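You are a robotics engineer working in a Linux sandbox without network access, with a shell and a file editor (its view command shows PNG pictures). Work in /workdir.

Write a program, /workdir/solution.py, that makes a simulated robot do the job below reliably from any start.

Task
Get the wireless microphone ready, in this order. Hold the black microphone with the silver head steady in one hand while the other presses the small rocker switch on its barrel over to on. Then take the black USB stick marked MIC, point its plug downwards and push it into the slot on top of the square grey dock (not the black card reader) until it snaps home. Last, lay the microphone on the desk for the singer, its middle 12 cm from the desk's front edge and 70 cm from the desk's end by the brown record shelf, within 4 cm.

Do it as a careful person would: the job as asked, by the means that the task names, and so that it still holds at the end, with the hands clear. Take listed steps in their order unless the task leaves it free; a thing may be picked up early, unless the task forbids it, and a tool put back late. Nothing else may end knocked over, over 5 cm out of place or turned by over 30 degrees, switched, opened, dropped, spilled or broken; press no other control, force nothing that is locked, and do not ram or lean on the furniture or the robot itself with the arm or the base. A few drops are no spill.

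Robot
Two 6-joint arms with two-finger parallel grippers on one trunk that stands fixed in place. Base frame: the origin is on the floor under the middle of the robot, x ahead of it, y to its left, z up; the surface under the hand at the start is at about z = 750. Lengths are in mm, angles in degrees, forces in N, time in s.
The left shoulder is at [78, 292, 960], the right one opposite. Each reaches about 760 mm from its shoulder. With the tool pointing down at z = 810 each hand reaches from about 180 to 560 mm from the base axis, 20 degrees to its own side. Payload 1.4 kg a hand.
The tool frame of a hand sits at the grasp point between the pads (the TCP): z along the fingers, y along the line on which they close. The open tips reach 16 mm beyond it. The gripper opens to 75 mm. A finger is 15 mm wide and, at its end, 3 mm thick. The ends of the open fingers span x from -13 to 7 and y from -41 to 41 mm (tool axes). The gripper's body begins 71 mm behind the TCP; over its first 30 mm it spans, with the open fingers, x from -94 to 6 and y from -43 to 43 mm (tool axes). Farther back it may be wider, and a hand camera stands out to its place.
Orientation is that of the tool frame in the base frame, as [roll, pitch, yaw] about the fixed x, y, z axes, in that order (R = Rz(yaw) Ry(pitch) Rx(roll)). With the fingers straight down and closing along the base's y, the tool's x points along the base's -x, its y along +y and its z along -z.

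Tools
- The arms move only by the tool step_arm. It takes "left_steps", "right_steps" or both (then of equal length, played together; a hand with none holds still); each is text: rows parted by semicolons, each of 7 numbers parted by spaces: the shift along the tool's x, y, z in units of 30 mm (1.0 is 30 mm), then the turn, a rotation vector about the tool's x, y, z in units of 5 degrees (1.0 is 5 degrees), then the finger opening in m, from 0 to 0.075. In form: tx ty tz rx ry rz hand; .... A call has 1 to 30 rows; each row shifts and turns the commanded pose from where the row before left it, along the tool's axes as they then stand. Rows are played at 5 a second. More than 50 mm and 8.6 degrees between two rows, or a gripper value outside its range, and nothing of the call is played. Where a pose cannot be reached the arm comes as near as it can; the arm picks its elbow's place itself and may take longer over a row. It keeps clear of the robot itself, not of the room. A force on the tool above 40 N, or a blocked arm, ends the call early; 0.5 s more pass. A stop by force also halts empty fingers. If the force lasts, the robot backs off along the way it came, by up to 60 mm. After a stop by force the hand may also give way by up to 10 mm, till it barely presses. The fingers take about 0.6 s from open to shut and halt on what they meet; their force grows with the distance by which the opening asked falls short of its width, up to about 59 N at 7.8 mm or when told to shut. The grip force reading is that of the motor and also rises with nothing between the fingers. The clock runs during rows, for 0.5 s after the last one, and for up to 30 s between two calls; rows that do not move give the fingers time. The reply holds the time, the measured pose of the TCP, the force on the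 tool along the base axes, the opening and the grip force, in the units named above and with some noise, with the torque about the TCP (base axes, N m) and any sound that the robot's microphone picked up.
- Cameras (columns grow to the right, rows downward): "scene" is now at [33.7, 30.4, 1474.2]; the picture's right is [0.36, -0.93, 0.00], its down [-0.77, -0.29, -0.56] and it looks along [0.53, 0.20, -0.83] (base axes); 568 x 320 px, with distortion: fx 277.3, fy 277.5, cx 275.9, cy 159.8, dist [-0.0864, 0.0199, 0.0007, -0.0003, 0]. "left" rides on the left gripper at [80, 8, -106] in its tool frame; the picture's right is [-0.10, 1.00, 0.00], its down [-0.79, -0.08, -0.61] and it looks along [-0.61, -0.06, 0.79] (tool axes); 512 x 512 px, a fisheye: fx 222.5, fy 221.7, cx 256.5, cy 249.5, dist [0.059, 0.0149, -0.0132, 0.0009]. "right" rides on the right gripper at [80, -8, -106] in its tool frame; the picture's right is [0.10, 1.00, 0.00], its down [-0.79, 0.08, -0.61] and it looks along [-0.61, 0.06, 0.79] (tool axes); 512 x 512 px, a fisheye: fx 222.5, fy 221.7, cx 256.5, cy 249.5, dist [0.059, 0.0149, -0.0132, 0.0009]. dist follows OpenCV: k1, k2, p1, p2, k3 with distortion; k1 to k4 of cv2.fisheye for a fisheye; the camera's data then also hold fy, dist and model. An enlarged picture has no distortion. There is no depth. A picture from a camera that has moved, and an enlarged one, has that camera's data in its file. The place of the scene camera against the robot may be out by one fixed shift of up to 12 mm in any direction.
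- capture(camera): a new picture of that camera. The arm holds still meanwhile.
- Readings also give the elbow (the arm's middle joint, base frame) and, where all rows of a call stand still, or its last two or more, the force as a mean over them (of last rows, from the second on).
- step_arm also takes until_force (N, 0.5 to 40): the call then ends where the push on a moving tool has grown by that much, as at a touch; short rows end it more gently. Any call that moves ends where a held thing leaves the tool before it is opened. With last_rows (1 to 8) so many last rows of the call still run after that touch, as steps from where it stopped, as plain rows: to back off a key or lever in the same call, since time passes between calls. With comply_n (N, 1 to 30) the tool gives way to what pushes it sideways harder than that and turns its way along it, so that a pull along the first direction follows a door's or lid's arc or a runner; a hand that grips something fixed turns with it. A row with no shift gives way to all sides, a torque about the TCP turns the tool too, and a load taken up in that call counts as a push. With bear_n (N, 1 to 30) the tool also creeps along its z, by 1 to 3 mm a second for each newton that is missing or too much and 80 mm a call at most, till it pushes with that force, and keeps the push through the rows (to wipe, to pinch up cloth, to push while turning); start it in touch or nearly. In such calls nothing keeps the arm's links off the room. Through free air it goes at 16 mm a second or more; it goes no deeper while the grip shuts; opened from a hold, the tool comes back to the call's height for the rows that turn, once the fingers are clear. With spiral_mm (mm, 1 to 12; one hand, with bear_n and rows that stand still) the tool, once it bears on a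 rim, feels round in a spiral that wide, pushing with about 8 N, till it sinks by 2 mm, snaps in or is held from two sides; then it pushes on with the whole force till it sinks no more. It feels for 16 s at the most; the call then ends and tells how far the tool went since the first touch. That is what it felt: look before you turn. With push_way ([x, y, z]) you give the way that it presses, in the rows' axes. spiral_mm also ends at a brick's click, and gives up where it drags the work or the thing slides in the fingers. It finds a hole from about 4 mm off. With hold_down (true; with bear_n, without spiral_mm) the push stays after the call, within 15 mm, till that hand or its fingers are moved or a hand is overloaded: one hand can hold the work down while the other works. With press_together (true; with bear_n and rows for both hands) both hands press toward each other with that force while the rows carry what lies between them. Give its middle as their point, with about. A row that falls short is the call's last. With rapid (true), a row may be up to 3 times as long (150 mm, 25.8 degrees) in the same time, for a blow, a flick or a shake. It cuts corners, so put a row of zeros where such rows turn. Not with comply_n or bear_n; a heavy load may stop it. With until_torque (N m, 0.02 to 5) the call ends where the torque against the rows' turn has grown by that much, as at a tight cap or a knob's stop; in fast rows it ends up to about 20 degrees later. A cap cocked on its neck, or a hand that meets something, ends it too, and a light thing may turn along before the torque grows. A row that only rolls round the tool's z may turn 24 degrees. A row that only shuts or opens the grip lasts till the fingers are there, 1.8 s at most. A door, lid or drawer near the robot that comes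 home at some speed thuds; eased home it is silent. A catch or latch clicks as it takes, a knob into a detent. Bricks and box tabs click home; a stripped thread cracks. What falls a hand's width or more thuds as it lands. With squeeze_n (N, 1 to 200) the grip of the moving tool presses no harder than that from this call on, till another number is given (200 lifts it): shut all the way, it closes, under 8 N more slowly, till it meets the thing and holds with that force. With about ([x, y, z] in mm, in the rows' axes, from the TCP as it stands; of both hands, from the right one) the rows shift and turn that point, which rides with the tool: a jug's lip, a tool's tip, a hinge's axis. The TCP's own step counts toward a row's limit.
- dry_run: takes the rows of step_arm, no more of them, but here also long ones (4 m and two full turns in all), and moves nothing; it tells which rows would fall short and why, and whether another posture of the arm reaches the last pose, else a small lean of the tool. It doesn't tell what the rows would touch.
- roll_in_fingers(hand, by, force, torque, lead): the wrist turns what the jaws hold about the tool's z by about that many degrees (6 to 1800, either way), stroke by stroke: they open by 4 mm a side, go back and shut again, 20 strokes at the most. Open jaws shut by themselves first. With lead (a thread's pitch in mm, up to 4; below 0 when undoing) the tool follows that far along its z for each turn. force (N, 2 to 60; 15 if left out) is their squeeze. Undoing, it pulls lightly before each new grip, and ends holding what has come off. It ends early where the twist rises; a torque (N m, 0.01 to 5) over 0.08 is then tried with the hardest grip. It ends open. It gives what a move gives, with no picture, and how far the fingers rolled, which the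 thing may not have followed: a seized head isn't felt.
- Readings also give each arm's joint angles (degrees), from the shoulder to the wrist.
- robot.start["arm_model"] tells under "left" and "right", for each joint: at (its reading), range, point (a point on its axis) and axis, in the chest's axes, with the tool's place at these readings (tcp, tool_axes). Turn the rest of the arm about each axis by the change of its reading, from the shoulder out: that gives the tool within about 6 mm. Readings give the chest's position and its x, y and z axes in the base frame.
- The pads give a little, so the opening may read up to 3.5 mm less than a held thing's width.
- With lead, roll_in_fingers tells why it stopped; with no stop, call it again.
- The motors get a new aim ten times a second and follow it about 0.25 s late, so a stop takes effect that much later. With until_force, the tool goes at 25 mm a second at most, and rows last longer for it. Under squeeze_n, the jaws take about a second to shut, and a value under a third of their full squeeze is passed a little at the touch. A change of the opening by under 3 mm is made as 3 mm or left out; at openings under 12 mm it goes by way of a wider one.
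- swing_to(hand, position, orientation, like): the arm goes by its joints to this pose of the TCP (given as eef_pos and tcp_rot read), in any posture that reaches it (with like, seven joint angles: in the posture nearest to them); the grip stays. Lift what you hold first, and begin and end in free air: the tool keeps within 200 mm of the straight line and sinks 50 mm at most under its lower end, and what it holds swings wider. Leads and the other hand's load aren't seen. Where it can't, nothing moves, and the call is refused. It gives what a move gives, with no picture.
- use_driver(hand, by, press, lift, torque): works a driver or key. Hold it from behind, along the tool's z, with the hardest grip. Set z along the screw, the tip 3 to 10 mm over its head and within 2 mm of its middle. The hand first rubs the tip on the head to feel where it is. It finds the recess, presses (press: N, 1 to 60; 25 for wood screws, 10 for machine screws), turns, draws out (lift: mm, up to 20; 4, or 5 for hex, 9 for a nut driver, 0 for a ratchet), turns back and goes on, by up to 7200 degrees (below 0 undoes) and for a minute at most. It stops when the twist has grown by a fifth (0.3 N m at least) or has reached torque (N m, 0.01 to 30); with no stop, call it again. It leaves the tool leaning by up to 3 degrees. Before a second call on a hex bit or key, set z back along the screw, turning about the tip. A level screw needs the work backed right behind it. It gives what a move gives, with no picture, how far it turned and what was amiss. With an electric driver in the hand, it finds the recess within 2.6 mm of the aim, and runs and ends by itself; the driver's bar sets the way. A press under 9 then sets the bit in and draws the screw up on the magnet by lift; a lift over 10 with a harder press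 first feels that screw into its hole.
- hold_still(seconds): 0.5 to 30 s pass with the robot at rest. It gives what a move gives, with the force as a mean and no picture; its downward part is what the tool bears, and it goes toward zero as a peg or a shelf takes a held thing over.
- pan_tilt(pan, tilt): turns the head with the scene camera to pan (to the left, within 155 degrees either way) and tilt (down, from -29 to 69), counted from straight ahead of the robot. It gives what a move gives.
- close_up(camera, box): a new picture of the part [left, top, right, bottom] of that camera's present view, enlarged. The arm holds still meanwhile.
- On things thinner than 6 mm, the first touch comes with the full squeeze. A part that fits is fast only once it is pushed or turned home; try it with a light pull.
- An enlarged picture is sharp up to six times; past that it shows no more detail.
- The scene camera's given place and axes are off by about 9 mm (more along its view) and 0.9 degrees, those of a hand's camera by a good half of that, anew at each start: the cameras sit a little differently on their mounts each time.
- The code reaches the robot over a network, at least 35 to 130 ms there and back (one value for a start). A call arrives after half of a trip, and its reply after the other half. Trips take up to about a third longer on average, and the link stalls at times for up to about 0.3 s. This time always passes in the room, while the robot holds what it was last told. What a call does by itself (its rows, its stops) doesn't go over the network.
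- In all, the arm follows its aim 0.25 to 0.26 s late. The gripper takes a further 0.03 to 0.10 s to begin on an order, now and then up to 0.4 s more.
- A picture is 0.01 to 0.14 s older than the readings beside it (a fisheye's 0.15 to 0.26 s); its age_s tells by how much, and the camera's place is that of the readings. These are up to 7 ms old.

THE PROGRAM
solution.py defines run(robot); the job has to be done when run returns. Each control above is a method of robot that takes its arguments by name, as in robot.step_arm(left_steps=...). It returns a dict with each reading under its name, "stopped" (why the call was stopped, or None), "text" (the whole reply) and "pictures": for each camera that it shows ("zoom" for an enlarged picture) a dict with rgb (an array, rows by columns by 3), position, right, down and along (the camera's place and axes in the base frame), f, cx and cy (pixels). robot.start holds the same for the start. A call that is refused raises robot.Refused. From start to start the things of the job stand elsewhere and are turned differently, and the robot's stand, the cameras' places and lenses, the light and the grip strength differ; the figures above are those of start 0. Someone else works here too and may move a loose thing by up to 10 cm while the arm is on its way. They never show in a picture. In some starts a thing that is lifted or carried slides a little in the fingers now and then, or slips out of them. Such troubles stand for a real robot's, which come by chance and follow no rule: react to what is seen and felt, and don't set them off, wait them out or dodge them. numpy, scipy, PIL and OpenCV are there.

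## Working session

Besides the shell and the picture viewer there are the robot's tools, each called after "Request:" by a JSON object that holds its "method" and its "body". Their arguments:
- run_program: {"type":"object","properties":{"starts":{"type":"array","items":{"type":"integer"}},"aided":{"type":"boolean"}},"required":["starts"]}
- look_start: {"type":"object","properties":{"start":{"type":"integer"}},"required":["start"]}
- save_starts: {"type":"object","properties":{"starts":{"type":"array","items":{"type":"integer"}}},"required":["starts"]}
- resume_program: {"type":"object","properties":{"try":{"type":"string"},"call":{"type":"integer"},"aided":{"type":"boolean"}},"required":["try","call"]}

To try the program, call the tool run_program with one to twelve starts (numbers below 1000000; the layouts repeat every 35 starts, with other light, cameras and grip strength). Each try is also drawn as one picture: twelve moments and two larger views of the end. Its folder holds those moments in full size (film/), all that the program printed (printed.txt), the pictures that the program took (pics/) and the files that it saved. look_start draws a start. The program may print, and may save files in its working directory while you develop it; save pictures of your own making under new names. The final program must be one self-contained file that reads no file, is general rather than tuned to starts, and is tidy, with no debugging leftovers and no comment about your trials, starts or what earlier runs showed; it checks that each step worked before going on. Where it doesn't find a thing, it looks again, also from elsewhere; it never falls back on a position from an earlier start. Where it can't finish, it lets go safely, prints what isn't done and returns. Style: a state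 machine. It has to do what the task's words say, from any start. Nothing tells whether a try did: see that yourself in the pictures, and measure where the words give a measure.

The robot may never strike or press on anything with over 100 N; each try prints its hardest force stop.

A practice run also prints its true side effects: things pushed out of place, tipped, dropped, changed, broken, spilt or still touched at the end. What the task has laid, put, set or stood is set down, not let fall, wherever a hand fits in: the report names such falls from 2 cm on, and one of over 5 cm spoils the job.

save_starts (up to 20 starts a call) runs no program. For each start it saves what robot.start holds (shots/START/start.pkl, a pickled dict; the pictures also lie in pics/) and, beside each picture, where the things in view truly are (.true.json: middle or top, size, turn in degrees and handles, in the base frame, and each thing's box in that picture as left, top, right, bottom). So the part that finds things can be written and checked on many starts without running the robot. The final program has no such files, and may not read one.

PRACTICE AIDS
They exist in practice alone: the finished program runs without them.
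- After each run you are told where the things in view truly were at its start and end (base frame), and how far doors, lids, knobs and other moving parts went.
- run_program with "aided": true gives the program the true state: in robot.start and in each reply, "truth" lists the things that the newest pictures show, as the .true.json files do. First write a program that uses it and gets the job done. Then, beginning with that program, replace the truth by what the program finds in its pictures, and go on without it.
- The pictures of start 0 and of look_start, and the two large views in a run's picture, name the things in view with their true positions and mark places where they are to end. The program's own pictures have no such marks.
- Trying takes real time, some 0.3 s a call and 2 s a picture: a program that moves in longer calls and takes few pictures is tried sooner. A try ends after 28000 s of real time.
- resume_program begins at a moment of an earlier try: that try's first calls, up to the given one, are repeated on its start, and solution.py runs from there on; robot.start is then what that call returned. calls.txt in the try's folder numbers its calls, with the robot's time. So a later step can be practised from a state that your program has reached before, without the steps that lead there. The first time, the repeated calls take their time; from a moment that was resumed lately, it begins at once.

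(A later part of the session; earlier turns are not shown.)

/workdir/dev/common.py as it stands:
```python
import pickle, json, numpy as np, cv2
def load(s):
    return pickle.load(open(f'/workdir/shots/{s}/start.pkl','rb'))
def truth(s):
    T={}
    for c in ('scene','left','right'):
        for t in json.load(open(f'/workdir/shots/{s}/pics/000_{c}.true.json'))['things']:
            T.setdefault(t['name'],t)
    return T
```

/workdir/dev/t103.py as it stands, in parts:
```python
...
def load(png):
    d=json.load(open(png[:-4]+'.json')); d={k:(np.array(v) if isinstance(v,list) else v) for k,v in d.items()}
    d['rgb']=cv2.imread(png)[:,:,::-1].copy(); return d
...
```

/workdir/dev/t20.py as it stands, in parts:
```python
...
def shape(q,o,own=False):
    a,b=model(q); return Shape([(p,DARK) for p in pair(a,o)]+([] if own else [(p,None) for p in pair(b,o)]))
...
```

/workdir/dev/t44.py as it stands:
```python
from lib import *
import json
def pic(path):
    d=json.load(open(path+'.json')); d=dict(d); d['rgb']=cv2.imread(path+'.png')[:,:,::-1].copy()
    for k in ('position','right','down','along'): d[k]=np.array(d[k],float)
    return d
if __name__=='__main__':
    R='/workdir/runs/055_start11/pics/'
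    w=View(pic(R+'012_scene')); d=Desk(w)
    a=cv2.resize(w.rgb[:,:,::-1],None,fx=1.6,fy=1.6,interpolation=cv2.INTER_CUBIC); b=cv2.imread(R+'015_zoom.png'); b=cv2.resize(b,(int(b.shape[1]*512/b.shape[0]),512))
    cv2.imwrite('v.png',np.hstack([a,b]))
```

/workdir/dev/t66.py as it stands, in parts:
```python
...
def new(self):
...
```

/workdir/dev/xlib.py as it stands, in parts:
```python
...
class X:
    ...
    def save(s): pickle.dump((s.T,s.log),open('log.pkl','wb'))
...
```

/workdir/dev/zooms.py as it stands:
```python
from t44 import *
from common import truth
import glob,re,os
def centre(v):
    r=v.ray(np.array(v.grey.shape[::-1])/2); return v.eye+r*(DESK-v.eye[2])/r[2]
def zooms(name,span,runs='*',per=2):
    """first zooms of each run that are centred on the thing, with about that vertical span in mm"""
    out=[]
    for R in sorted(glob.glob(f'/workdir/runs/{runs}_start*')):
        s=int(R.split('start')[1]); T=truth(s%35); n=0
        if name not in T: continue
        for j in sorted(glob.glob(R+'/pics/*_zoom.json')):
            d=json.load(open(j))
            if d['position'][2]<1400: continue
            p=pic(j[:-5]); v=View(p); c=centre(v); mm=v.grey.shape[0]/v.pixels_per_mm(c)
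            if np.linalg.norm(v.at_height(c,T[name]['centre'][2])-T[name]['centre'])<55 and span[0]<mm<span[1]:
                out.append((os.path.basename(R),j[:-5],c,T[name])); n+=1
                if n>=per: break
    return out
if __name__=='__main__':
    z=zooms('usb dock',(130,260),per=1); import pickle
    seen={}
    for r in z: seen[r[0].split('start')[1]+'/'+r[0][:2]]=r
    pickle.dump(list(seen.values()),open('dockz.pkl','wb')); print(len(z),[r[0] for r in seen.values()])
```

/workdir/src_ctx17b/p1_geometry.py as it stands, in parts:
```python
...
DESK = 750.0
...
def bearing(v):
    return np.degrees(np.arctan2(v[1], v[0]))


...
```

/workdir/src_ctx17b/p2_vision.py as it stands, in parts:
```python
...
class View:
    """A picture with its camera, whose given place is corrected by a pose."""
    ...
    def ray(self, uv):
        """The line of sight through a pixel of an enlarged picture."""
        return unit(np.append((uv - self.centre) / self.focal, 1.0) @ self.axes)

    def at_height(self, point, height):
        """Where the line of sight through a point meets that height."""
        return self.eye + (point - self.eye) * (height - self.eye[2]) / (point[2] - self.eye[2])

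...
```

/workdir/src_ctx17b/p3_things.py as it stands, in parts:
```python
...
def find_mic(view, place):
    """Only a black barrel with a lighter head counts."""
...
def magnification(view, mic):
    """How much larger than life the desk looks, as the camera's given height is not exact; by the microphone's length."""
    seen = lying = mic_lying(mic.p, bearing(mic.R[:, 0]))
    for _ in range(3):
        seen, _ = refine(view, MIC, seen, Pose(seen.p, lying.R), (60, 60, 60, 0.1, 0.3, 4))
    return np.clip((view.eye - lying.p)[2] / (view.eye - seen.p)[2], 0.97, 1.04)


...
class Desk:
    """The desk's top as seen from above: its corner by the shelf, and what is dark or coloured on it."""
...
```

View /workdir/dev/v.png

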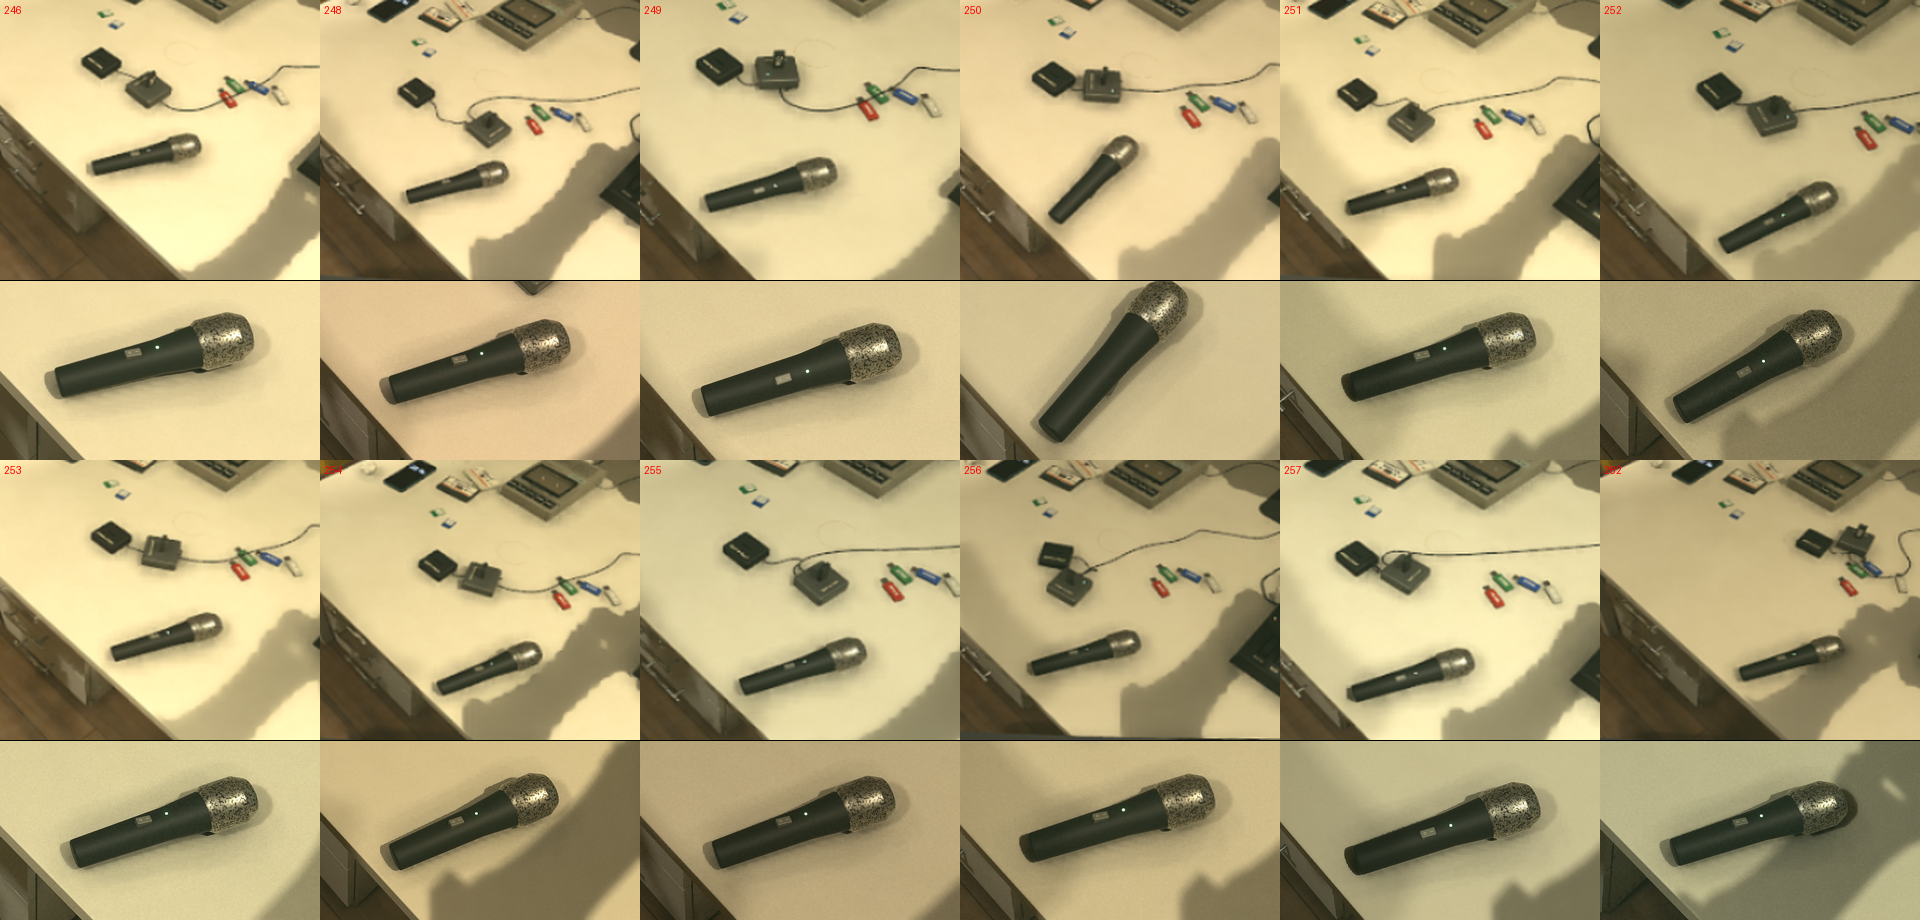

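View /workdir/runs/106_start250/film.png

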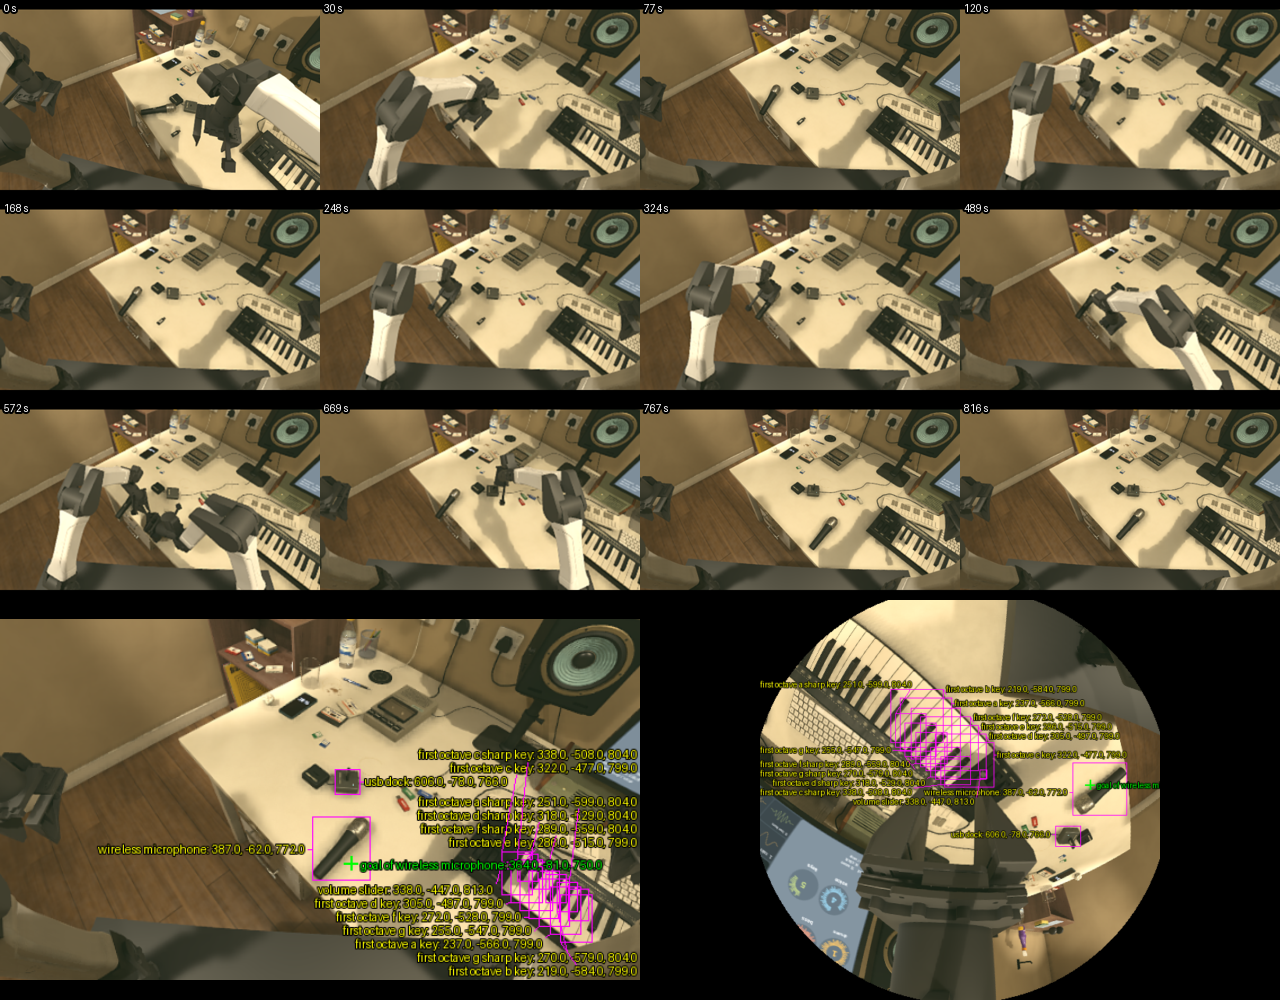

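```bash
cd /workdir && R=runs/106_start250; awk '$2>60 && $2<480' $R/calls.txt | grep -E 'close_up|capture' | tr '\n' ';' | head -c 3000; echo; python3 - <<'E'
import glob,json,os
from PIL import Image, ImageDraw
R='/workdir/runs/106_start250'
z=sorted(glob.glob(R+'/pics/*_zoom.png'))
print(len(z), json.load(open(z[5].replace('.png','.json'))).keys())
z=z[:78]
W=160
cols=12
S=Image.new('RGB',(W*cols,W*((len(z)+cols-1)//cols)))
for i,f in enumerate(z):
    im=Image.open(f).convert('RGB'); im.thumbnail((W,W)); ImageDraw.Draw(im).text((2,2),os.path.basename(f)[:3],fill=(255,0,0)); S.paste(im,(W*(i%cols),W*(i//cols)))
S.save('/workdir/dev/v2.png')
E
```

```text
44 77.5 s capture;45 77.6 s close_up;46 79.0 s close_up;47 81.8 s close_up;50 88.2 s close_up;53 92.4 s close_up;96 168.0 s capture;97 168.2 s close_up;98 169.4 s close_up;99 172.1 s close_up;102 178.4 s close_up;106 183.8 s close_up;151 261.6 s capture;152 261.8 s close_up;153 263.1 s close_up;154 265.8 s close_up;157 271.9 s close_up;160 275.9 s close_up;196 338.5 s capture;197 338.7 s close_up;198 340.0 s close_up;199 342.9 s close_up;202 349.1 s close_up;205 353.1 s close_up;220 382.0 s close_up;222 384.1 s close_up;223 384.8 s close_up;227 390.1 s close_up;228 390.7 s close_up;232 394.7 s close_up;233 395.1 s close_up;248 410.9 s close_up;249 411.5 s close_up;252 414.4 s close_up;253 415.0 s close_up;256 417.9 s close_up;257 418.4 s close_up;267 429.3 s close_up;268 430.1 s close_up;284 464.4 s capture;285 464.6 s close_up;286 466.1 s close_up;287 469.3 s close_up;290 479.1 s close_up;
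100 dict_keys(['position', 'right', 'down', 'along', 'f', 'cx', 'cy', 'age_s'])
```

View /workdir/dev/v2.png

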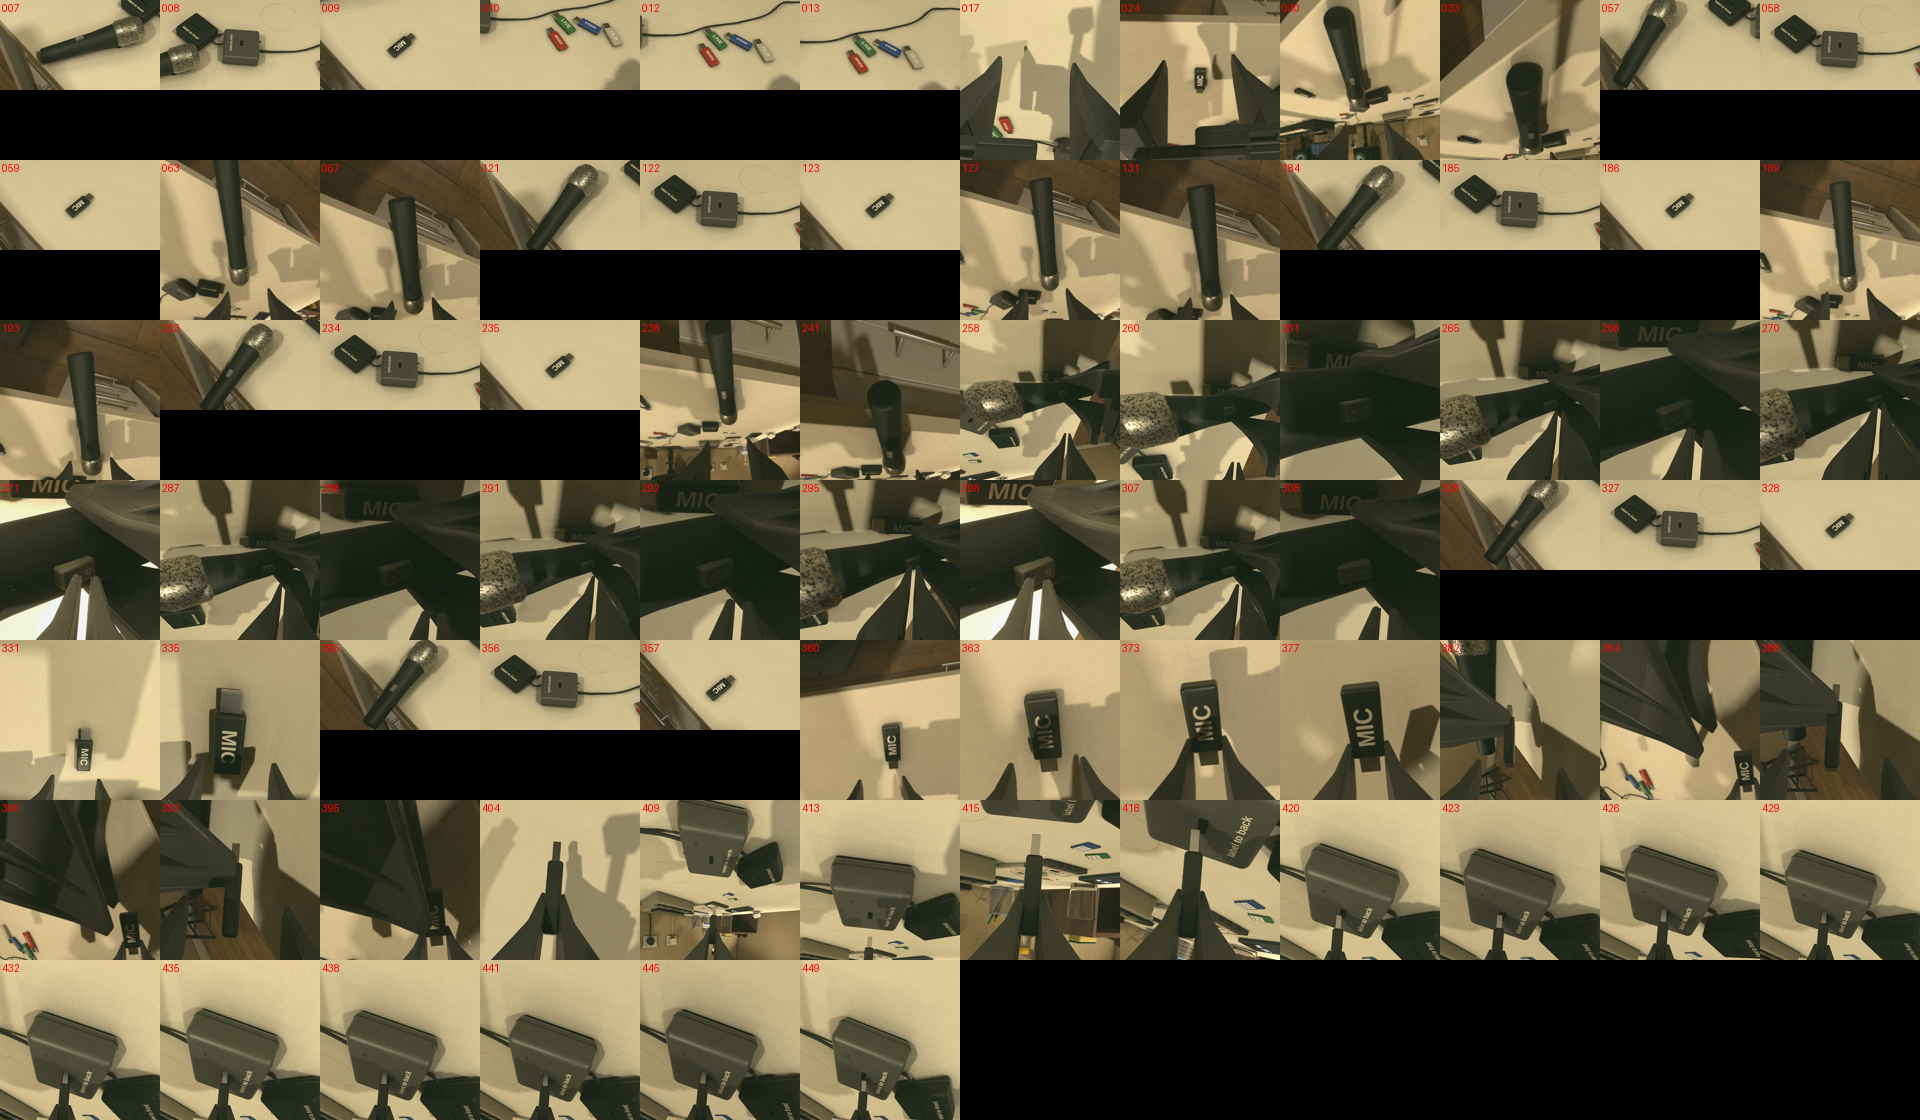

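```bash
cd /workdir && python3 - <<'E'
from PIL import Image, ImageDraw
import numpy as np
R='/workdir/runs/106_start250/pics/'
S=Image.new('RGB',(1600,400))
for i,n in enumerate(('261','288','292','308')):
    im=Image.open(R+n+'_zoom.png').convert('RGB'); w,h=im.size
    im=im.crop((int(w*.25),int(h*.3),int(w*.75),int(h*.8))).resize((400,400),Image.LANCZOS)
    a=np.asarray(im).astype(float); a=np.clip((a-np.percentile(a,2))*255/60,0,255).astype('uint8')
    im=Image.fromarray(a); ImageDraw.Draw(im).text((2,2),n,fill=(255,0,0)); S.paste(im,(400*i,0))
S.save('/workdir/dev/v2.png')
E
sed -n '/^def plan_rest/,/^def /p;/^def plan_laying/,/^def /p;/^def plan_press/,/^def /p' src/p5_plans.py; grep -n "def magnification" -A22 src/p3_things.py; grep -n "class Desk" -A75 src/p3_things.py
```

```text
def plan_rest(thing, obstacles):
    """A place near a thing's own with room to lay it down."""
    places = [thing.place.moved((x, y, 0)) for x in range(-30, 31, 10) for y in range(-30, 31, 10)]
    return max(places, key=lambda place: min(thing.body.at(place).gap(obstacles), 25) - thing.place.gap_to(place)[0] / 4)


def plan_laying(mic, grip, place, desk, obstacles):
def plan_laying(mic, grip, place, desk, obstacles):
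    """How the microphone is best turned at a place."""

    def laid(yaw):
        return mic.moved((place - mic.p) * [1, 1, 0], yaw * UP)

    def merit(yaw):
        body = MIC_BODY.at(laid(yaw))
        room = min(room_for("left", 60, obstacles, laid(yaw) @ grip.inv()), body.gap(obstacles), desk.margin(body.centres).min())
        return min(room, 20) - abs(yaw) / 20

    return laid(max(range(-60, 91, 5), key=merit))


def plan_press(mic, hold, desk, obstacles):
def plan_press(mic, hold, desk, obstacles):
    """Where the left hand offers the microphone, and the right hand's pose on the end of its switch."""
    left, right = hand_body(32).at(hold.inv()), hand_body(3)

    def poses(x, y, yaw, roll, twist, tilt, lean):
        offered = lifted(mic.moved((x, y, 0), yaw * UP) @ Pose(R=turn((roll - roll_of(mic)) * AHEAD)))
        return offered, offered @ Pose(PRESS_POINT, turn(tilt * LEFT)) @ leaning(-UP, heading(twist - 90), lean, FINGER_END, np.zeros(3))

    def merit(*values):
        offered, tool = poses(*values)
        reach = min(slack("left", offered @ hold.inv()), slack("right", tool, tool.moved(60 * UP)))
        if reach < 0:
            return reach - 100
        body = MIC_BODY.at(offered)
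        way = body + MIC_BODY.at(mic.line_to(offered, np.hypot(*values[:2]) / 1.9 + 1, 90)[0])
        room = min(reach, left.at(offered).gap(right.at(tool)) + 1, right.at(tool).gap(obstacles), left.at(offered).height(),
                   way.gap(obstacles) + 15 - min(5, MIC_BODY.at(mic).gap(obstacles)), desk.margin(body.centres).min())
        behind = body.at(Pose(40 * unit(offered.p - tool @ LENS))).gap(obstacles)
        return min(room, 16) + min(behind, 15) / 5 - np.sum(np.abs(values) / (80, 80, 20, 10, 10, 8, 3))

    return poses(*optimise(merit, (-200, -200, -35, -20, -30, 0, -8), (80, 80, 35, 25, 30, 45, 30), 800)[0])


SEATED = Pose(15 * UP, np.column_stack([-UP, -AHEAD, LEFT]))  # the stick in the dock
PAD = np.array([-3.0, 0.0, 11.5])
STAND_OFF = 45  # from where the right hand closes in on the offered stick
STEEP = 55  # the least lean at which a hand that points along the stick can take it off the desk


def tail_grip(side, lean):
119:def magnification(view, mic):
120-    """How much larger than life the desk looks, as the camera's given height is not exact; by the microphone's length."""
121-    seen = lying = mic_lying(mic.p, bearing(mic.R[:, 0]))
122-    for _ in range(3):
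123-        seen, _ = refine(view, MIC, seen, Pose(seen.p, lying.R), (60, 60, 60, 0.1, 0.3, 4))
124-    return np.clip((view.eye - lying.p)[2] / (view.eye - seen.p)[2], 0.97, 1.04)
125-
126-
127-def find_stick(view, place):
128-    """Only a black stick counts. It shows the right label, or that faces away and its outline fits all the better."""
129-    best, score = None, 0.0
130-    for roll in (0, 180, 90, -90):
131-        guesses = [stick_lying(place, yaw, roll) for yaw in range(0, 360, 10)]
132-        stick, fit = recognise(view, STICK, guesses, (20, 20, 15, 1, 1, 5), 18) if abs(roll) != 90 else \
133-            recognise(view, STICK, guesses, (20, 15, 20, 1, 5, 1), 18)
134-        fit -= 0.12 if roll else 0
135-        top = patch(view, flat(stick.p, bearing(stick.R[:, 0])), -24, 12, -3, 3, guesses[0].p[2] - DESK).max(axis=1)
136-        lettered = np.ptp(np.percentile(top, [15, 85])) > 0.2 * np.median(view.grey)
137-        if np.percentile(top, 15) < 0.42 * np.median(view.grey) and lettered == (roll == 0) and fit > score:
138-            best, score = stick_lying(view.at_height(stick.p, guesses[0].p[2]), bearing(stick.R[:, 0]), roll), fit
139-        if score > 0.75:
140-            break
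141-    return best, score
171:class Desk:
172-    """The desk's top as seen from above: its corner by the shelf, and what is dark or coloured on it."""
173-
174-    CELL = 3.0
175-
176-    def __init__(self, view, corner=None):
177-        x, y = np.meshgrid(np.arange(100, 1300, self.CELL), np.arange(-700, 800, self.CELL), indexing="ij")
178-        self.grid = np.stack([x, y, np.full_like(x, DESK)], axis=-1)
179-        uv = view.project(self.grid)
180-        shown = view.shows(uv)
181-        self.corner = corner or self.find_corner(np.log(view.sample(view.grey, uv) + 25), shown)
182-        rgb = view.sample(view.rgb, uv).astype(np.float32)
183-        light, tint = rgb.max(axis=2), tint_of(rgb)
184-        bare = cv2.blur(cv2.morphologyEx(light, cv2.MORPH_CLOSE, np.ones((41, 41))), (9, 9))
185-        self.on_top = shown & (self.margin(self.grid) > 4)
186-        self.darkness = np.clip(1 - light / np.maximum(bare, 1), 0, 1) * self.on_top
187-        self.black = (light < 0.33 * np.percentile(light[self.on_top], 70)) & self.on_top
188-        self.tint = cv2.blur(tint - np.median(tint[self.on_top], axis=0), (5, 5))
189-
190-    def find_corner(self, level, shown):
191-        """The corner's frame: x runs along the front edge away from the shelf's end, y into the desk."""
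192-        slope = np.stack(np.gradient(cv2.GaussianBlur(level, (0, 0), 1.2)), axis=-1)
193-        strong = shown & (np.hypot(slope[..., 0], slope[..., 1]) > 0.02)
194-        places, slope = self.grid[strong][:, :2], slope[strong]
195-
196-        def brightest_step(angles, chosen):
197-            lines = []
198-            for angle in angles:
199-                normal = heading(angle)[:2]
200-                rise = slope[chosen] @ normal
201-                rise = np.clip(rise, 0, 0.2) * (rise > 0.95 * np.hypot(*slope[chosen].T))
202-                votes = np.convolve(np.bincount((places[chosen] @ normal + 2000).astype(int), rise, 4000), np.hanning(11), "same")
203-                lines.append((votes.max(), angle, votes.argmax() - 1999.5))
204-            return max(lines)[1:]
205-
206-        inward, front = brightest_step(np.arange(-80, 10, 0.5), np.hypot(*places.T) < 1000)
207-        depth = places @ heading(inward)[:2] - front
208-        along, end = brightest_step(np.arange(-3, 3.1, 0.5) + inward - 90, (depth > 10) & (depth < 350))
209-        corner = np.linalg.solve([heading(inward)[:2], heading(along)[:2]], [front, end])
210-        return flat((*corner, DESK), inward - 90)
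211-
212-    def margin(self, points):
213-        """How far points lie inside the front edge and the end."""
214-        return (self.corner.inv() @ points)[..., :2].min(axis=-1)
215-
216-    def spots(self, length, width, count, last, grey=False):
217-        """The places within reach that look most like a black or grey oblong of that size. The pose in which it was
218-        last seen, if there is one, and the places near that come first."""
219-        near = np.s_[40:250, 60:410]
220-        grid, darkness = self.grid[near], self.darkness[near]
221-        likeness = np.exp(-((darkness - 0.6) / 0.2) ** 2) if grey else np.minimum(darkness, 0.6)
222-        u, v = np.mgrid[-40:41, -40:41] * self.CELL
223-        merit = np.zeros_like(likeness)
224-        for c, s, _ in map(heading, range(0, 180, 12)):
225-            beyond = np.maximum(np.abs(u * c + v * s) - length / 2, np.abs(v * c - u * s) - width / 2)
226-            body, ring = beyond < 0, (beyond > 4) & (beyond < 10 + width / 3)
227-            merit = np.maximum(merit, cv2.filter2D(likeness, -1, np.float32(body / body.sum() - ring / ring.sum())))
228-        merit *= self.on_top[near]
229-        if last:
230-            yield last.p
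231-            merit *= np.exp(-np.linalg.norm(grid - last.p, axis=-1) / 400)
232-        for _ in range(count):
233-            place = grid.reshape(-1, 3)[merit.argmax()]
234-            yield place
235-            merit[np.linalg.norm(grid - place, axis=-1) < length * 0.6] = 0
236-
237-    def coloured(self, point):
238-        """For red, green and blue: the place near a point that has the most of it."""
239-        near = self.on_top & (np.linalg.norm(self.grid - point, axis=-1) < 230)
240-        return self.grid[near][self.tint[near].argmax(axis=0)]
241-
242-    def clutter(self, known):
243-        """Black things other than the known ones, as balls; wide ones count as taller."""
244-        found = Balls()
245-        for width, radius, stride in ((24, 13, 4), (130, 38, 10)):
246-            core = cv2.erode(cv2.morphologyEx(self.black.astype(np.uint8), cv2.MORPH_OPEN, disc(width, self.CELL)),
```

View /workdir/dev/v2.png

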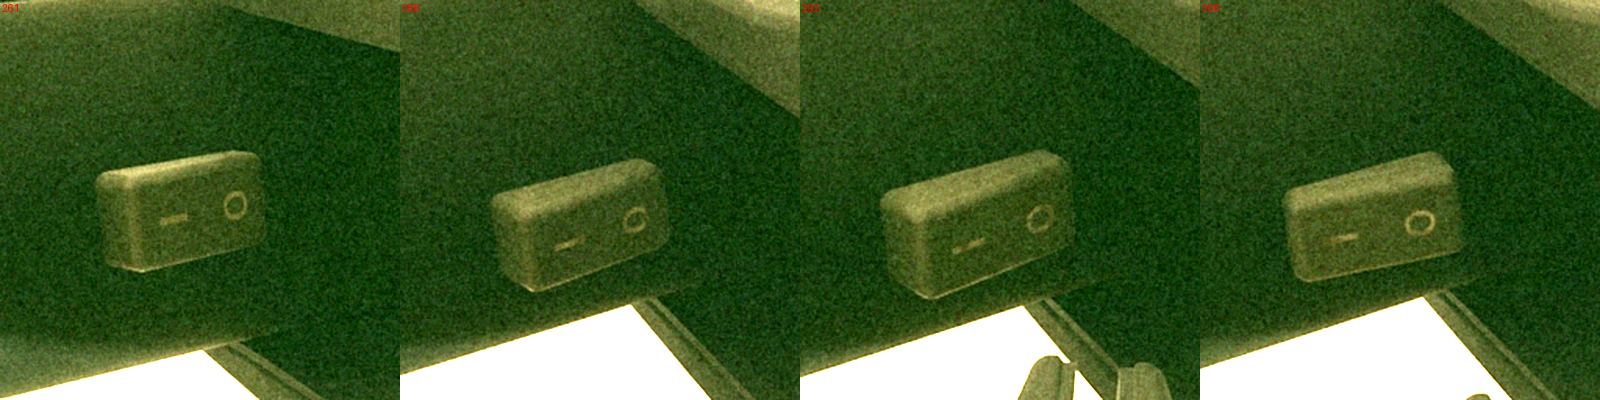

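```bash
cd /workdir; sed -n 60,126p src/p3_things.py; grep -n "SINGERS_PLACE" src/*.py; grep -n "^class View" -A62 src/p2_vision.py; grep -n "def enlarge" -A22 src/p4_arm.py; grep -l magnification dev/*.py; ls runs/106_start250 ; cat runs/106_start250/pics/007_zoom.json; ls runs/106_start250/pics | head -20
```

```text
WORDS = [printed(oblong(left, right, -23.1, -19.5), 0, LIGHT) for left, right in ((-19.4, -5.3), (-2.7, 2.8), (5.3, 19.2))]
DOCK = Shape([(rounded_box([-35, -35, -27.5], [35, 35, 0], 5.7), EITHER)], SLOT * 4 + WORDS * 2)
SEAMS = [(flat((0, 0, 0), yaw) @ [(35, y, z) for y, z in oblong(-29, 29, -19.8, -18.4)], lambda points, yaw=yaw: heading(yaw), DARK)
         for yaw in (0, 90, 180, 270)]
DOCK_CLOSE = Shape(DOCK.solids, SLOT * 4 + WORDS + SEAMS)
DOCK_BODY = Balls.along(*[((-23, y, -13, 14), (23, y, -13, 14), 4) for y in (-23, -8, 8, 23)])


def mic_lying(place, yaw, roll=0.0):
    return flat((place[0], place[1], DESK + 21.5), yaw) @ Pose(R=turn(-4 * LEFT) @ turn(roll * AHEAD))


def stick_lying(place, yaw, roll=0):
    return flat((place[0], place[1], DESK + (9.5 if roll % 180 else 4.5)), yaw) @ Pose(R=turn(roll * AHEAD))


def roll_of(pose):
    return np.degrees(np.arctan2(pose.R[2, 1], pose.R[2, 2]))


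def patch(view, pose, left, right, low, high, height):
    """The colours on an oblong of a thing."""
    x, y = np.meshgrid(np.linspace(left, right, 24), np.linspace(low, high, 8))
    points = np.stack([x, y, np.full_like(x, height)], axis=-1)
    return view.sample(view.rgb, view.project(pose @ points)).reshape(-1, 3).astype(float)


def find_switch(view, mic, state, covers, span):
    """The microphone, slid and rolled (by up to span) to where its switch is seen; and how well that fits."""
    guesses = [mic @ Pose(R=turn(roll * AHEAD)) for roll in range(-span, span + 1, 8)]
    guesses = [guess for guess in guesses if guess.R[:, 2] @ unit(view.eye - guess @ SWITCH) > 0.25
               and view.shows(view.project(guess @ SWITCH), 50)]
    fits = [refine(view, state, start, guess, (4, 1, 1, 4, 0.3, 0.3), covers, reaches=(0.7, 0.5, 0.3))
            for guess in guesses for start in search(view, state, [guess], 4, covers, grain=0.2)]
    return max(fits, key=lambda fit: fit[1], default=(mic, 0.0))


def switch_roll(view, mic):
    """How far the lying microphone is rolled, by the lump that its switch makes on the barrel. If that is hidden, a guess:
    a rolling microphone stops where its switch meets the desk."""
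    toward = mic.inv() @ view.eye
    rolls = np.degrees(np.arctan2(-toward[1], toward[2]) + np.arcsin(np.linspace(-1, 1, 41)))
    top = SWITCH + [(x, y, 0) for x in range(-5, 6) for y in range(-3, 4)]
    levels = np.array([[view.sample(view.level, view.project(mic @ Pose(along * AHEAD, turn(roll * AHEAD)) @ top)).mean()
                        for along in (-17, 0, 17)] for roll in rolls])
    steps = levels[:, 1:2] - levels[:, ::2]
    lump = np.maximum(steps.min(axis=1), -steps.max(axis=1))
    return rolls[lump.argmax()] if lump.max() > 1.2 else 135.0


def find_mic(view, place):
    """Only a black barrel with a lighter head counts."""
    guesses = [mic_lying(view.at_height(place, DESK + 21.5), yaw) for yaw in range(0, 360, 8)]
    mic, score = recognise(view, MIC, guesses, (20, 20, 20, 0.1, 1.5, 4), 70)
    mic = Pose(view.at_height(mic.p, DESK + 21.5), mic.R)
    barrel, head = (np.percentile(patch(view, mic, *span, -8, 8, 0), share) for span, share in (((-90, 30), 80), ((58, 88), 50)))
    return mic, score if barrel < min(0.8 * head, 0.45 * np.percentile(view.grey, 70)) else 0.0


def magnification(view, mic):
    """How much larger than life the desk looks, as the camera's given height is not exact; by the microphone's length."""
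    seen = lying = mic_lying(mic.p, bearing(mic.R[:, 0]))
    for _ in range(3):
        seen, _ = refine(view, MIC, seen, Pose(seen.p, lying.R), (60, 60, 60, 0.1, 0.3, 4))
    return np.clip((view.eye - lying.p)[2] / (view.eye - seen.p)[2], 0.97, 1.04)


src/p5_plans.py:5:SINGERS_PLACE = np.array([700.0, 120.0, 0.0])  # from the desk's corner by the shelf
src/p6_job.py:195:                self.goal = desk.corner @ (SINGERS_PLACE * magnification(view, self.mic.place))
14:class View:
15-    """A picture with its camera, whose given place is corrected by a pose."""
16-
17-    def __init__(self, picture, correction=Pose()):
18-        self.rgb = picture["rgb"]
19-        self.eye = correction @ picture["position"]
20-        self.axes = np.array([picture["right"], picture["down"], picture["along"]], float) @ correction.R.T
21-        self.focal = np.array([picture["f"], picture.get("fy", picture["f"])])
22-        self.centre = np.array([picture["cx"], picture["cy"]])
23-        self.model, self.dist = picture.get("model"), picture.get("dist")
24-        self.grey = self.rgb.astype(np.float32).mean(axis=2)
25-        self.level = cv2.GaussianBlur(np.sqrt(self.grey + 4), (0, 0), 0.8)
26-        self.layers = self.level, self.unshadowed()
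27-
28-    def unshadowed(self):
29-        """A layer in which only black things are dark: shadows keep the desk's warm hue."""
30-        hue = cv2.GaussianBlur(np.log((self.rgb[..., 0] + np.float32(3)) / (self.rgb[..., 2] + np.float32(3))), (0, 0), 1.5)
31-        dim, lit = np.percentile(self.level, [30, 85])
32-        unclipped = self.rgb.max(axis=2) <= max(245, np.percentile(self.rgb.max(axis=2), 20))
33-        desk = np.median(hue[unclipped & (self.level >= np.percentile(self.level[unclipped], 85))])
34-        span = np.clip(desk - np.percentile(hue[self.level <= dim], 15), 0.06, 0.3)
35-        warm = 0.5 + 3 * (hue - desk + min(span / 2, span - 0.085)) / max(span, 0.12)
36-        warm = cv2.erode(warm, cv2.getStructuringElement(cv2.MORPH_ELLIPSE, (5, 5)))
37-        return 1.5 * cv2.GaussianBlur(np.clip(np.maximum(warm, 3 * self.level / lit - 1.9), 0, 1), (0, 0), 0.6)
38-
39-    def boost(self, point):
40-        """Makes the faint steps on a dark thing at that place count."""
41-        self.layers = [8 * np.log(cv2.GaussianBlur(self.grey, (0, 0), 0.1 * self.pixels_per_mm(point)) + 4)]
42-
43-    def favour_colour(self):
44-        """Makes what is coloured stand out in the place of what is black."""
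45-        tint = tint_of(self.rgb)
46-        self.layers = self.level, cv2.GaussianBlur(-6 * np.linalg.norm(tint - np.median(tint, axis=(0, 1)), axis=2), (0, 0), 1)
47-
48-    def project(self, points):
49-        q = (np.asarray(points, float) - self.eye) @ self.axes.T
50-        r = np.maximum(np.hypot(q[..., 0], q[..., 1]), 1e-9)
51-        if self.model == "fisheye":
52-            t = np.arctan2(r, q[..., 2])
53-            bent = t * np.polyval([*self.dist[::-1], 1], t * t)
54-        else:
55-            bent = r / np.maximum(q[..., 2], 1e-3)
56-            if self.model:
57-                bent = bent * np.polyval([self.dist[1], self.dist[0], 1], bent * bent)
58-        return q[..., :2] * (bent / r)[..., None] * self.focal + self.centre
59-
60-    def ray(self, uv):
61-        """The line of sight through a pixel of an enlarged picture."""
62-        return unit(np.append((uv - self.centre) / self.focal, 1.0) @ self.axes)
63-
64-    def at_height(self, point, height):
65-        """Where the line of sight through a point meets that height."""
66-        return self.eye + (point - self.eye) * (height - self.eye[2]) / (point[2] - self.eye[2])
67-
68-    def sample(self, image, uv):
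69-        uv = np.asarray(uv, np.float32)
70-        flat = uv.reshape(-1, uv.shape[-2], 2)
71-        out = cv2.remap(image, flat[..., 0], flat[..., 1], cv2.INTER_LINEAR, borderMode=cv2.BORDER_REPLICATE)
72-        return out.reshape(uv.shape[:-1] + image.shape[2:])
73-
74-    def shows(self, uv, margin=2):
75-        size = np.array(self.grey.shape[::-1])
76-        return np.all((uv >= margin) & (uv <= size - 1 - margin), axis=-1)
68:    def enlarge(self, camera, whole, points, margin):
69-        """An enlarged picture of points, with a margin (mm); whole is that camera's full view."""
70-        uv = whole.project((points[:, None] + margin * np.vstack([np.eye(3), -np.eye(3)])).reshape(-1, 3))
71-        size = np.array(whole.grey.shape[::-1])
72-        half = np.clip(np.ptp(uv, axis=0) / 2, size / 12, size / 4)
73-        middle = np.clip((uv.min(axis=0) + uv.max(axis=0)) / 2, half, size - half)
74-        while whole.model == "fisheye" and np.hypot(*(np.abs(middle - whole.centre) + half)) > 0.48 * size[0]:
75-            middle += 0.05 * (whole.centre - middle)  # the lens's rim cannot be enlarged
76-        box = [int(edge) for edge in (*(middle - half), *(middle + half))]
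77-        return self.call("close_up", camera=camera, box=box)["pictures"]["zoom"]
78-
79-
80-FINGER_POINT = np.array([(x, y, z) for z, ends, thickness in ((16, (5.8, -5.5), 2.6), (-9.9, (6.2, -27.3), 6.8))
81-                         for x in ends for y in (0.1, thickness)])
82-FINGER_ROOT = np.vstack([FINGER_POINT[4:] + 0.7 * UP, [(x, y, -68) for x in (8, -88) for y in (0, 30)]])
83-FINGER = np.vstack([FINGER_POINT, FINGER_ROOT])
84-
85-
86-def pair(corners, opening):
87-    """A part of a finger, on both fingers."""
88-    return [(corners + [0, opening / 2, 0]) * [1, sign, 1] for sign in (-1, 1)]
89-
90-
dev/t100.py
dev/t101.py
dev/t102.py
calls.txt
film
film.png
pics
printed.txt
solution.py
{"position": [41.6, 4.8, 1476.8], "right": [0.054, -0.9985, 0.0], "down": [-0.8078, -0.0437, -0.5878], "along": [0.587, 0.0317, -0.809], "f": 1570.1, "cx": 478.3, "cy": 137.4, "age_s": 0.125}000_left.json
000_left.png
000_right.json
000_right.png
000_scene.json
000_scene.png
006_scene.json
006_scene.png
007_zoom.json
007_zoom.png
008_zoom.json
008_zoom.png
009_zoom.json
009_zoom.png
010_zoom.json
010_zoom.png
012_zoom.json
012_zoom.png
013_zoom.json
013_zoom.png
```

```bash
cd /workdir && cat dev/t102.py; echo ------; cat dev/t101.py | head -50; echo -----; for r in 095 096 099 100 102 104 105 106; do echo -n "$r: "; ls -d runs/${r}_*/pics 2>/dev/null | wc -l; done
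```

```text
from zooms import *
import re,pickle,os
def mag(view,shape,pose,twist):
    seen=pose
    for _ in range(3): seen,fit=refine(view,shape,seen,Pose(seen.p,pose.R),(60,60,60,*twist))
    return (view.eye-pose.p)[2]/(view.eye-seen.p)[2]
rows=[]
for R in sorted(sum((glob.glob(f'/workdir/runs/{r}*') for r in ('072','073','078','082','085','089')),[]))[int(sys.argv[1])::2]:
    text=open(R+'/log.txt').read().split('== snap 2')[0]
    finds=re.findall(r'# find (microphone|dock) \[(.*?)\] (\S+)',text)
    k,kd=(int(np.argmax([float(f[2])*(f[0]==n) for f in finds])) for n in('microphone','dock'))
    js=sorted(glob.glob(R+'/pics/*.json')); zs=[j for j in js if 'zoom' in j]
    w=View(pic([j for j in js if 'scene' in j][1][:-5])); z=View(pic(zs[k][:-5])); zd=View(pic(zs[kd][:-5]))
    d=Desk(w); mic,sc=find_mic(z,np.array(finds[k][1].split(),float)); dock,sd=find_dock(zd,np.array(finds[kd][1].split(),float))
    e=((d.corner@SINGERS_PLACE-mic.p)[:2]+(157,183))@(.707,.707)
    rows.append((int(R[-3:]),e/700,magnification(z,mic)-1,mag(zd,DOCK,dock,(2,2,2))-1,mag(zd,DOCK_CLOSE,dock,(2,2,2))-1))
np.save(f'mag{sys.argv[1]}.npy',rows)
------
from zooms import *
import re,pickle,os
def mag2(view,mic):
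    lying=mic_lying(mic.p,bearing(mic.R[:,0])); neck=lying@(44*AHEAD); out=[]
    for scale in (0.975,0.99,1.005,1.02,1.035):
        seen=lying.moved((view.eye-neck)*(1-1/scale))
        for _ in range(2): seen,fit=refine(view,MIC,seen,Pose(seen.p,lying.R),(60,60,60,0.1,0.3,4))
        out.append((fit,(view.eye-lying.p)[2]/(view.eye-seen.p)[2]))
    return out
rows=[]
for R in sorted(sum((glob.glob(f'/workdir/runs/{r}*') for r in ('072','073','078','082','085','089')),[])):
    text=open(R+'/log.txt').read().split('== snap 2')[0]
    finds=re.findall(r'# find microphone \[(.*?)\] (\S+)',text)
    k=int(np.argmax([float(f[1]) for f in finds]))
    js=sorted(glob.glob(R+'/pics/*.json'))
    w=View(pic([j for j in js if 'scene' in j][1][:-5])); z=View(pic([j for j in js if 'zoom' in j][k][:-5]))
    d=Desk(w); mic,sc=find_mic(z,np.array(finds[k][0].split(),float))
    out=mag2(z,mic); m1=magnification(z,mic); m2=max(out)[1]
    err=lambda m:round(((d.corner@(SINGERS_PLACE*m)-mic.p)[:2]+(157,183))@(.707,.707))
    rows.append((err(1),err(m1),err(m2)))
    print(R[-3:],rows[-1],' '.join(f'{f:.2f}/{m:.3f}' for f,m in out) if abs(rows[-1][1])>9 or abs(rows[-1][2])>9 else '',flush=True)
print(np.mean(rows,0),np.std(rows,0),np.abs(rows).max(0))
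-----
095: 10
096: 12
099: 10
100: 12
102: 12
104: 12
105: 12
106: 12
```

```bash
cd /workdir/dev && cat zooms.py | head -20; cat > t110.py <<'E'
from zooms import *
import re,pickle,os
rows=[]
for R in sorted(sum((glob.glob(f'/workdir/runs/{r}_*') for r in ('095','096','099','100','102','104','105','106')),[]))[int(sys.argv[1])::2]:
    js=sorted(glob.glob(R+'/pics/*.json'))
    scenes=[j for j in js if 'scene' in j][1:]
    out=[];desk=None;last=None
    for j in scenes:
        nxt=[z for z in js if 'zoom' in z and z>j]
        if not nxt: continue
        w=View(pic(j[:-5])); z=View(pic(nxt[0][:-5]))
        if desk is None: desk=Desk(w)
        place=z.at_height(z.eye+z.ray(np.array(z.grey.shape[::-1])/2),DESK)
        mic,sc=find_mic(z,place)
        if sc>0.75: out.append((*mic.p[:2],bearing(mic.R[:,0]),magnification(z,mic),sc))
    rows.append((R.split('/')[-1],desk.corner.p,desk.corner.R,np.array(out)))
    print(rows[-1][0],np.round(np.array(out)[:,3],3),flush=True)
pickle.dump(rows,open(f'goal{sys.argv[1]}.pkl','wb'))
E
export OMP_NUM_THREADS=1 OPENBLAS_NUM_THREADS=1; (timeout 560 python3 t110.py 0 > g0.txt 2>&1 & timeout 560 python3 t110.py 1 > g1.txt 2>&1; wait); tail -n 8 g0.txt; wc -l g0.txt g1.txt
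```

```text
from t44 import *
from common import truth
import glob,re,os
def centre(v):
    r=v.ray(np.array(v.grey.shape[::-1])/2); return v.eye+r*(DESK-v.eye[2])/r[2]
def zooms(name,span,runs='*',per=2):
    """first zooms of each run that are centred on the thing, with about that vertical span in mm"""
    out=[]
    for R in sorted(glob.glob(f'/workdir/runs/{runs}_start*')):
        s=int(R.split('start')[1]); T=truth(s%35); n=0
        if name not in T: continue
        for j in sorted(glob.glob(R+'/pics/*_zoom.json')):
            d=json.load(open(j))
            if d['position'][2]<1400: continue
            p=pic(j[:-5]); v=View(p); c=centre(v); mm=v.grey.shape[0]/v.pixels_per_mm(c)
            if np.linalg.norm(v.at_height(c,T[name]['centre'][2])-T[name]['centre'])<55 and span[0]<mm<span[1]:
                out.append((os.path.basename(R),j[:-5],c,T[name])); n+=1
                if n>=per: break
    return out
if __name__=='__main__':
105_start242 [1. 1. 1.]
105_start244 [1. 1. 1. 1.]
106_start246 [1. 1. 1. 1.]
106_start249 [1. 1. 1. 1. 1. 1. 1. 1. 1.]
106_start251 [1. 1. 1.]
106_start253 [1. 1. 1. 1. 1. 1.]
106_start255 [1. 1. 1. 1. 1.]
106_start257 [1. 1. 1. 1. 1. 1. 1. 1.]
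  46 g0.txt
  46 g1.txt
  92 total
```

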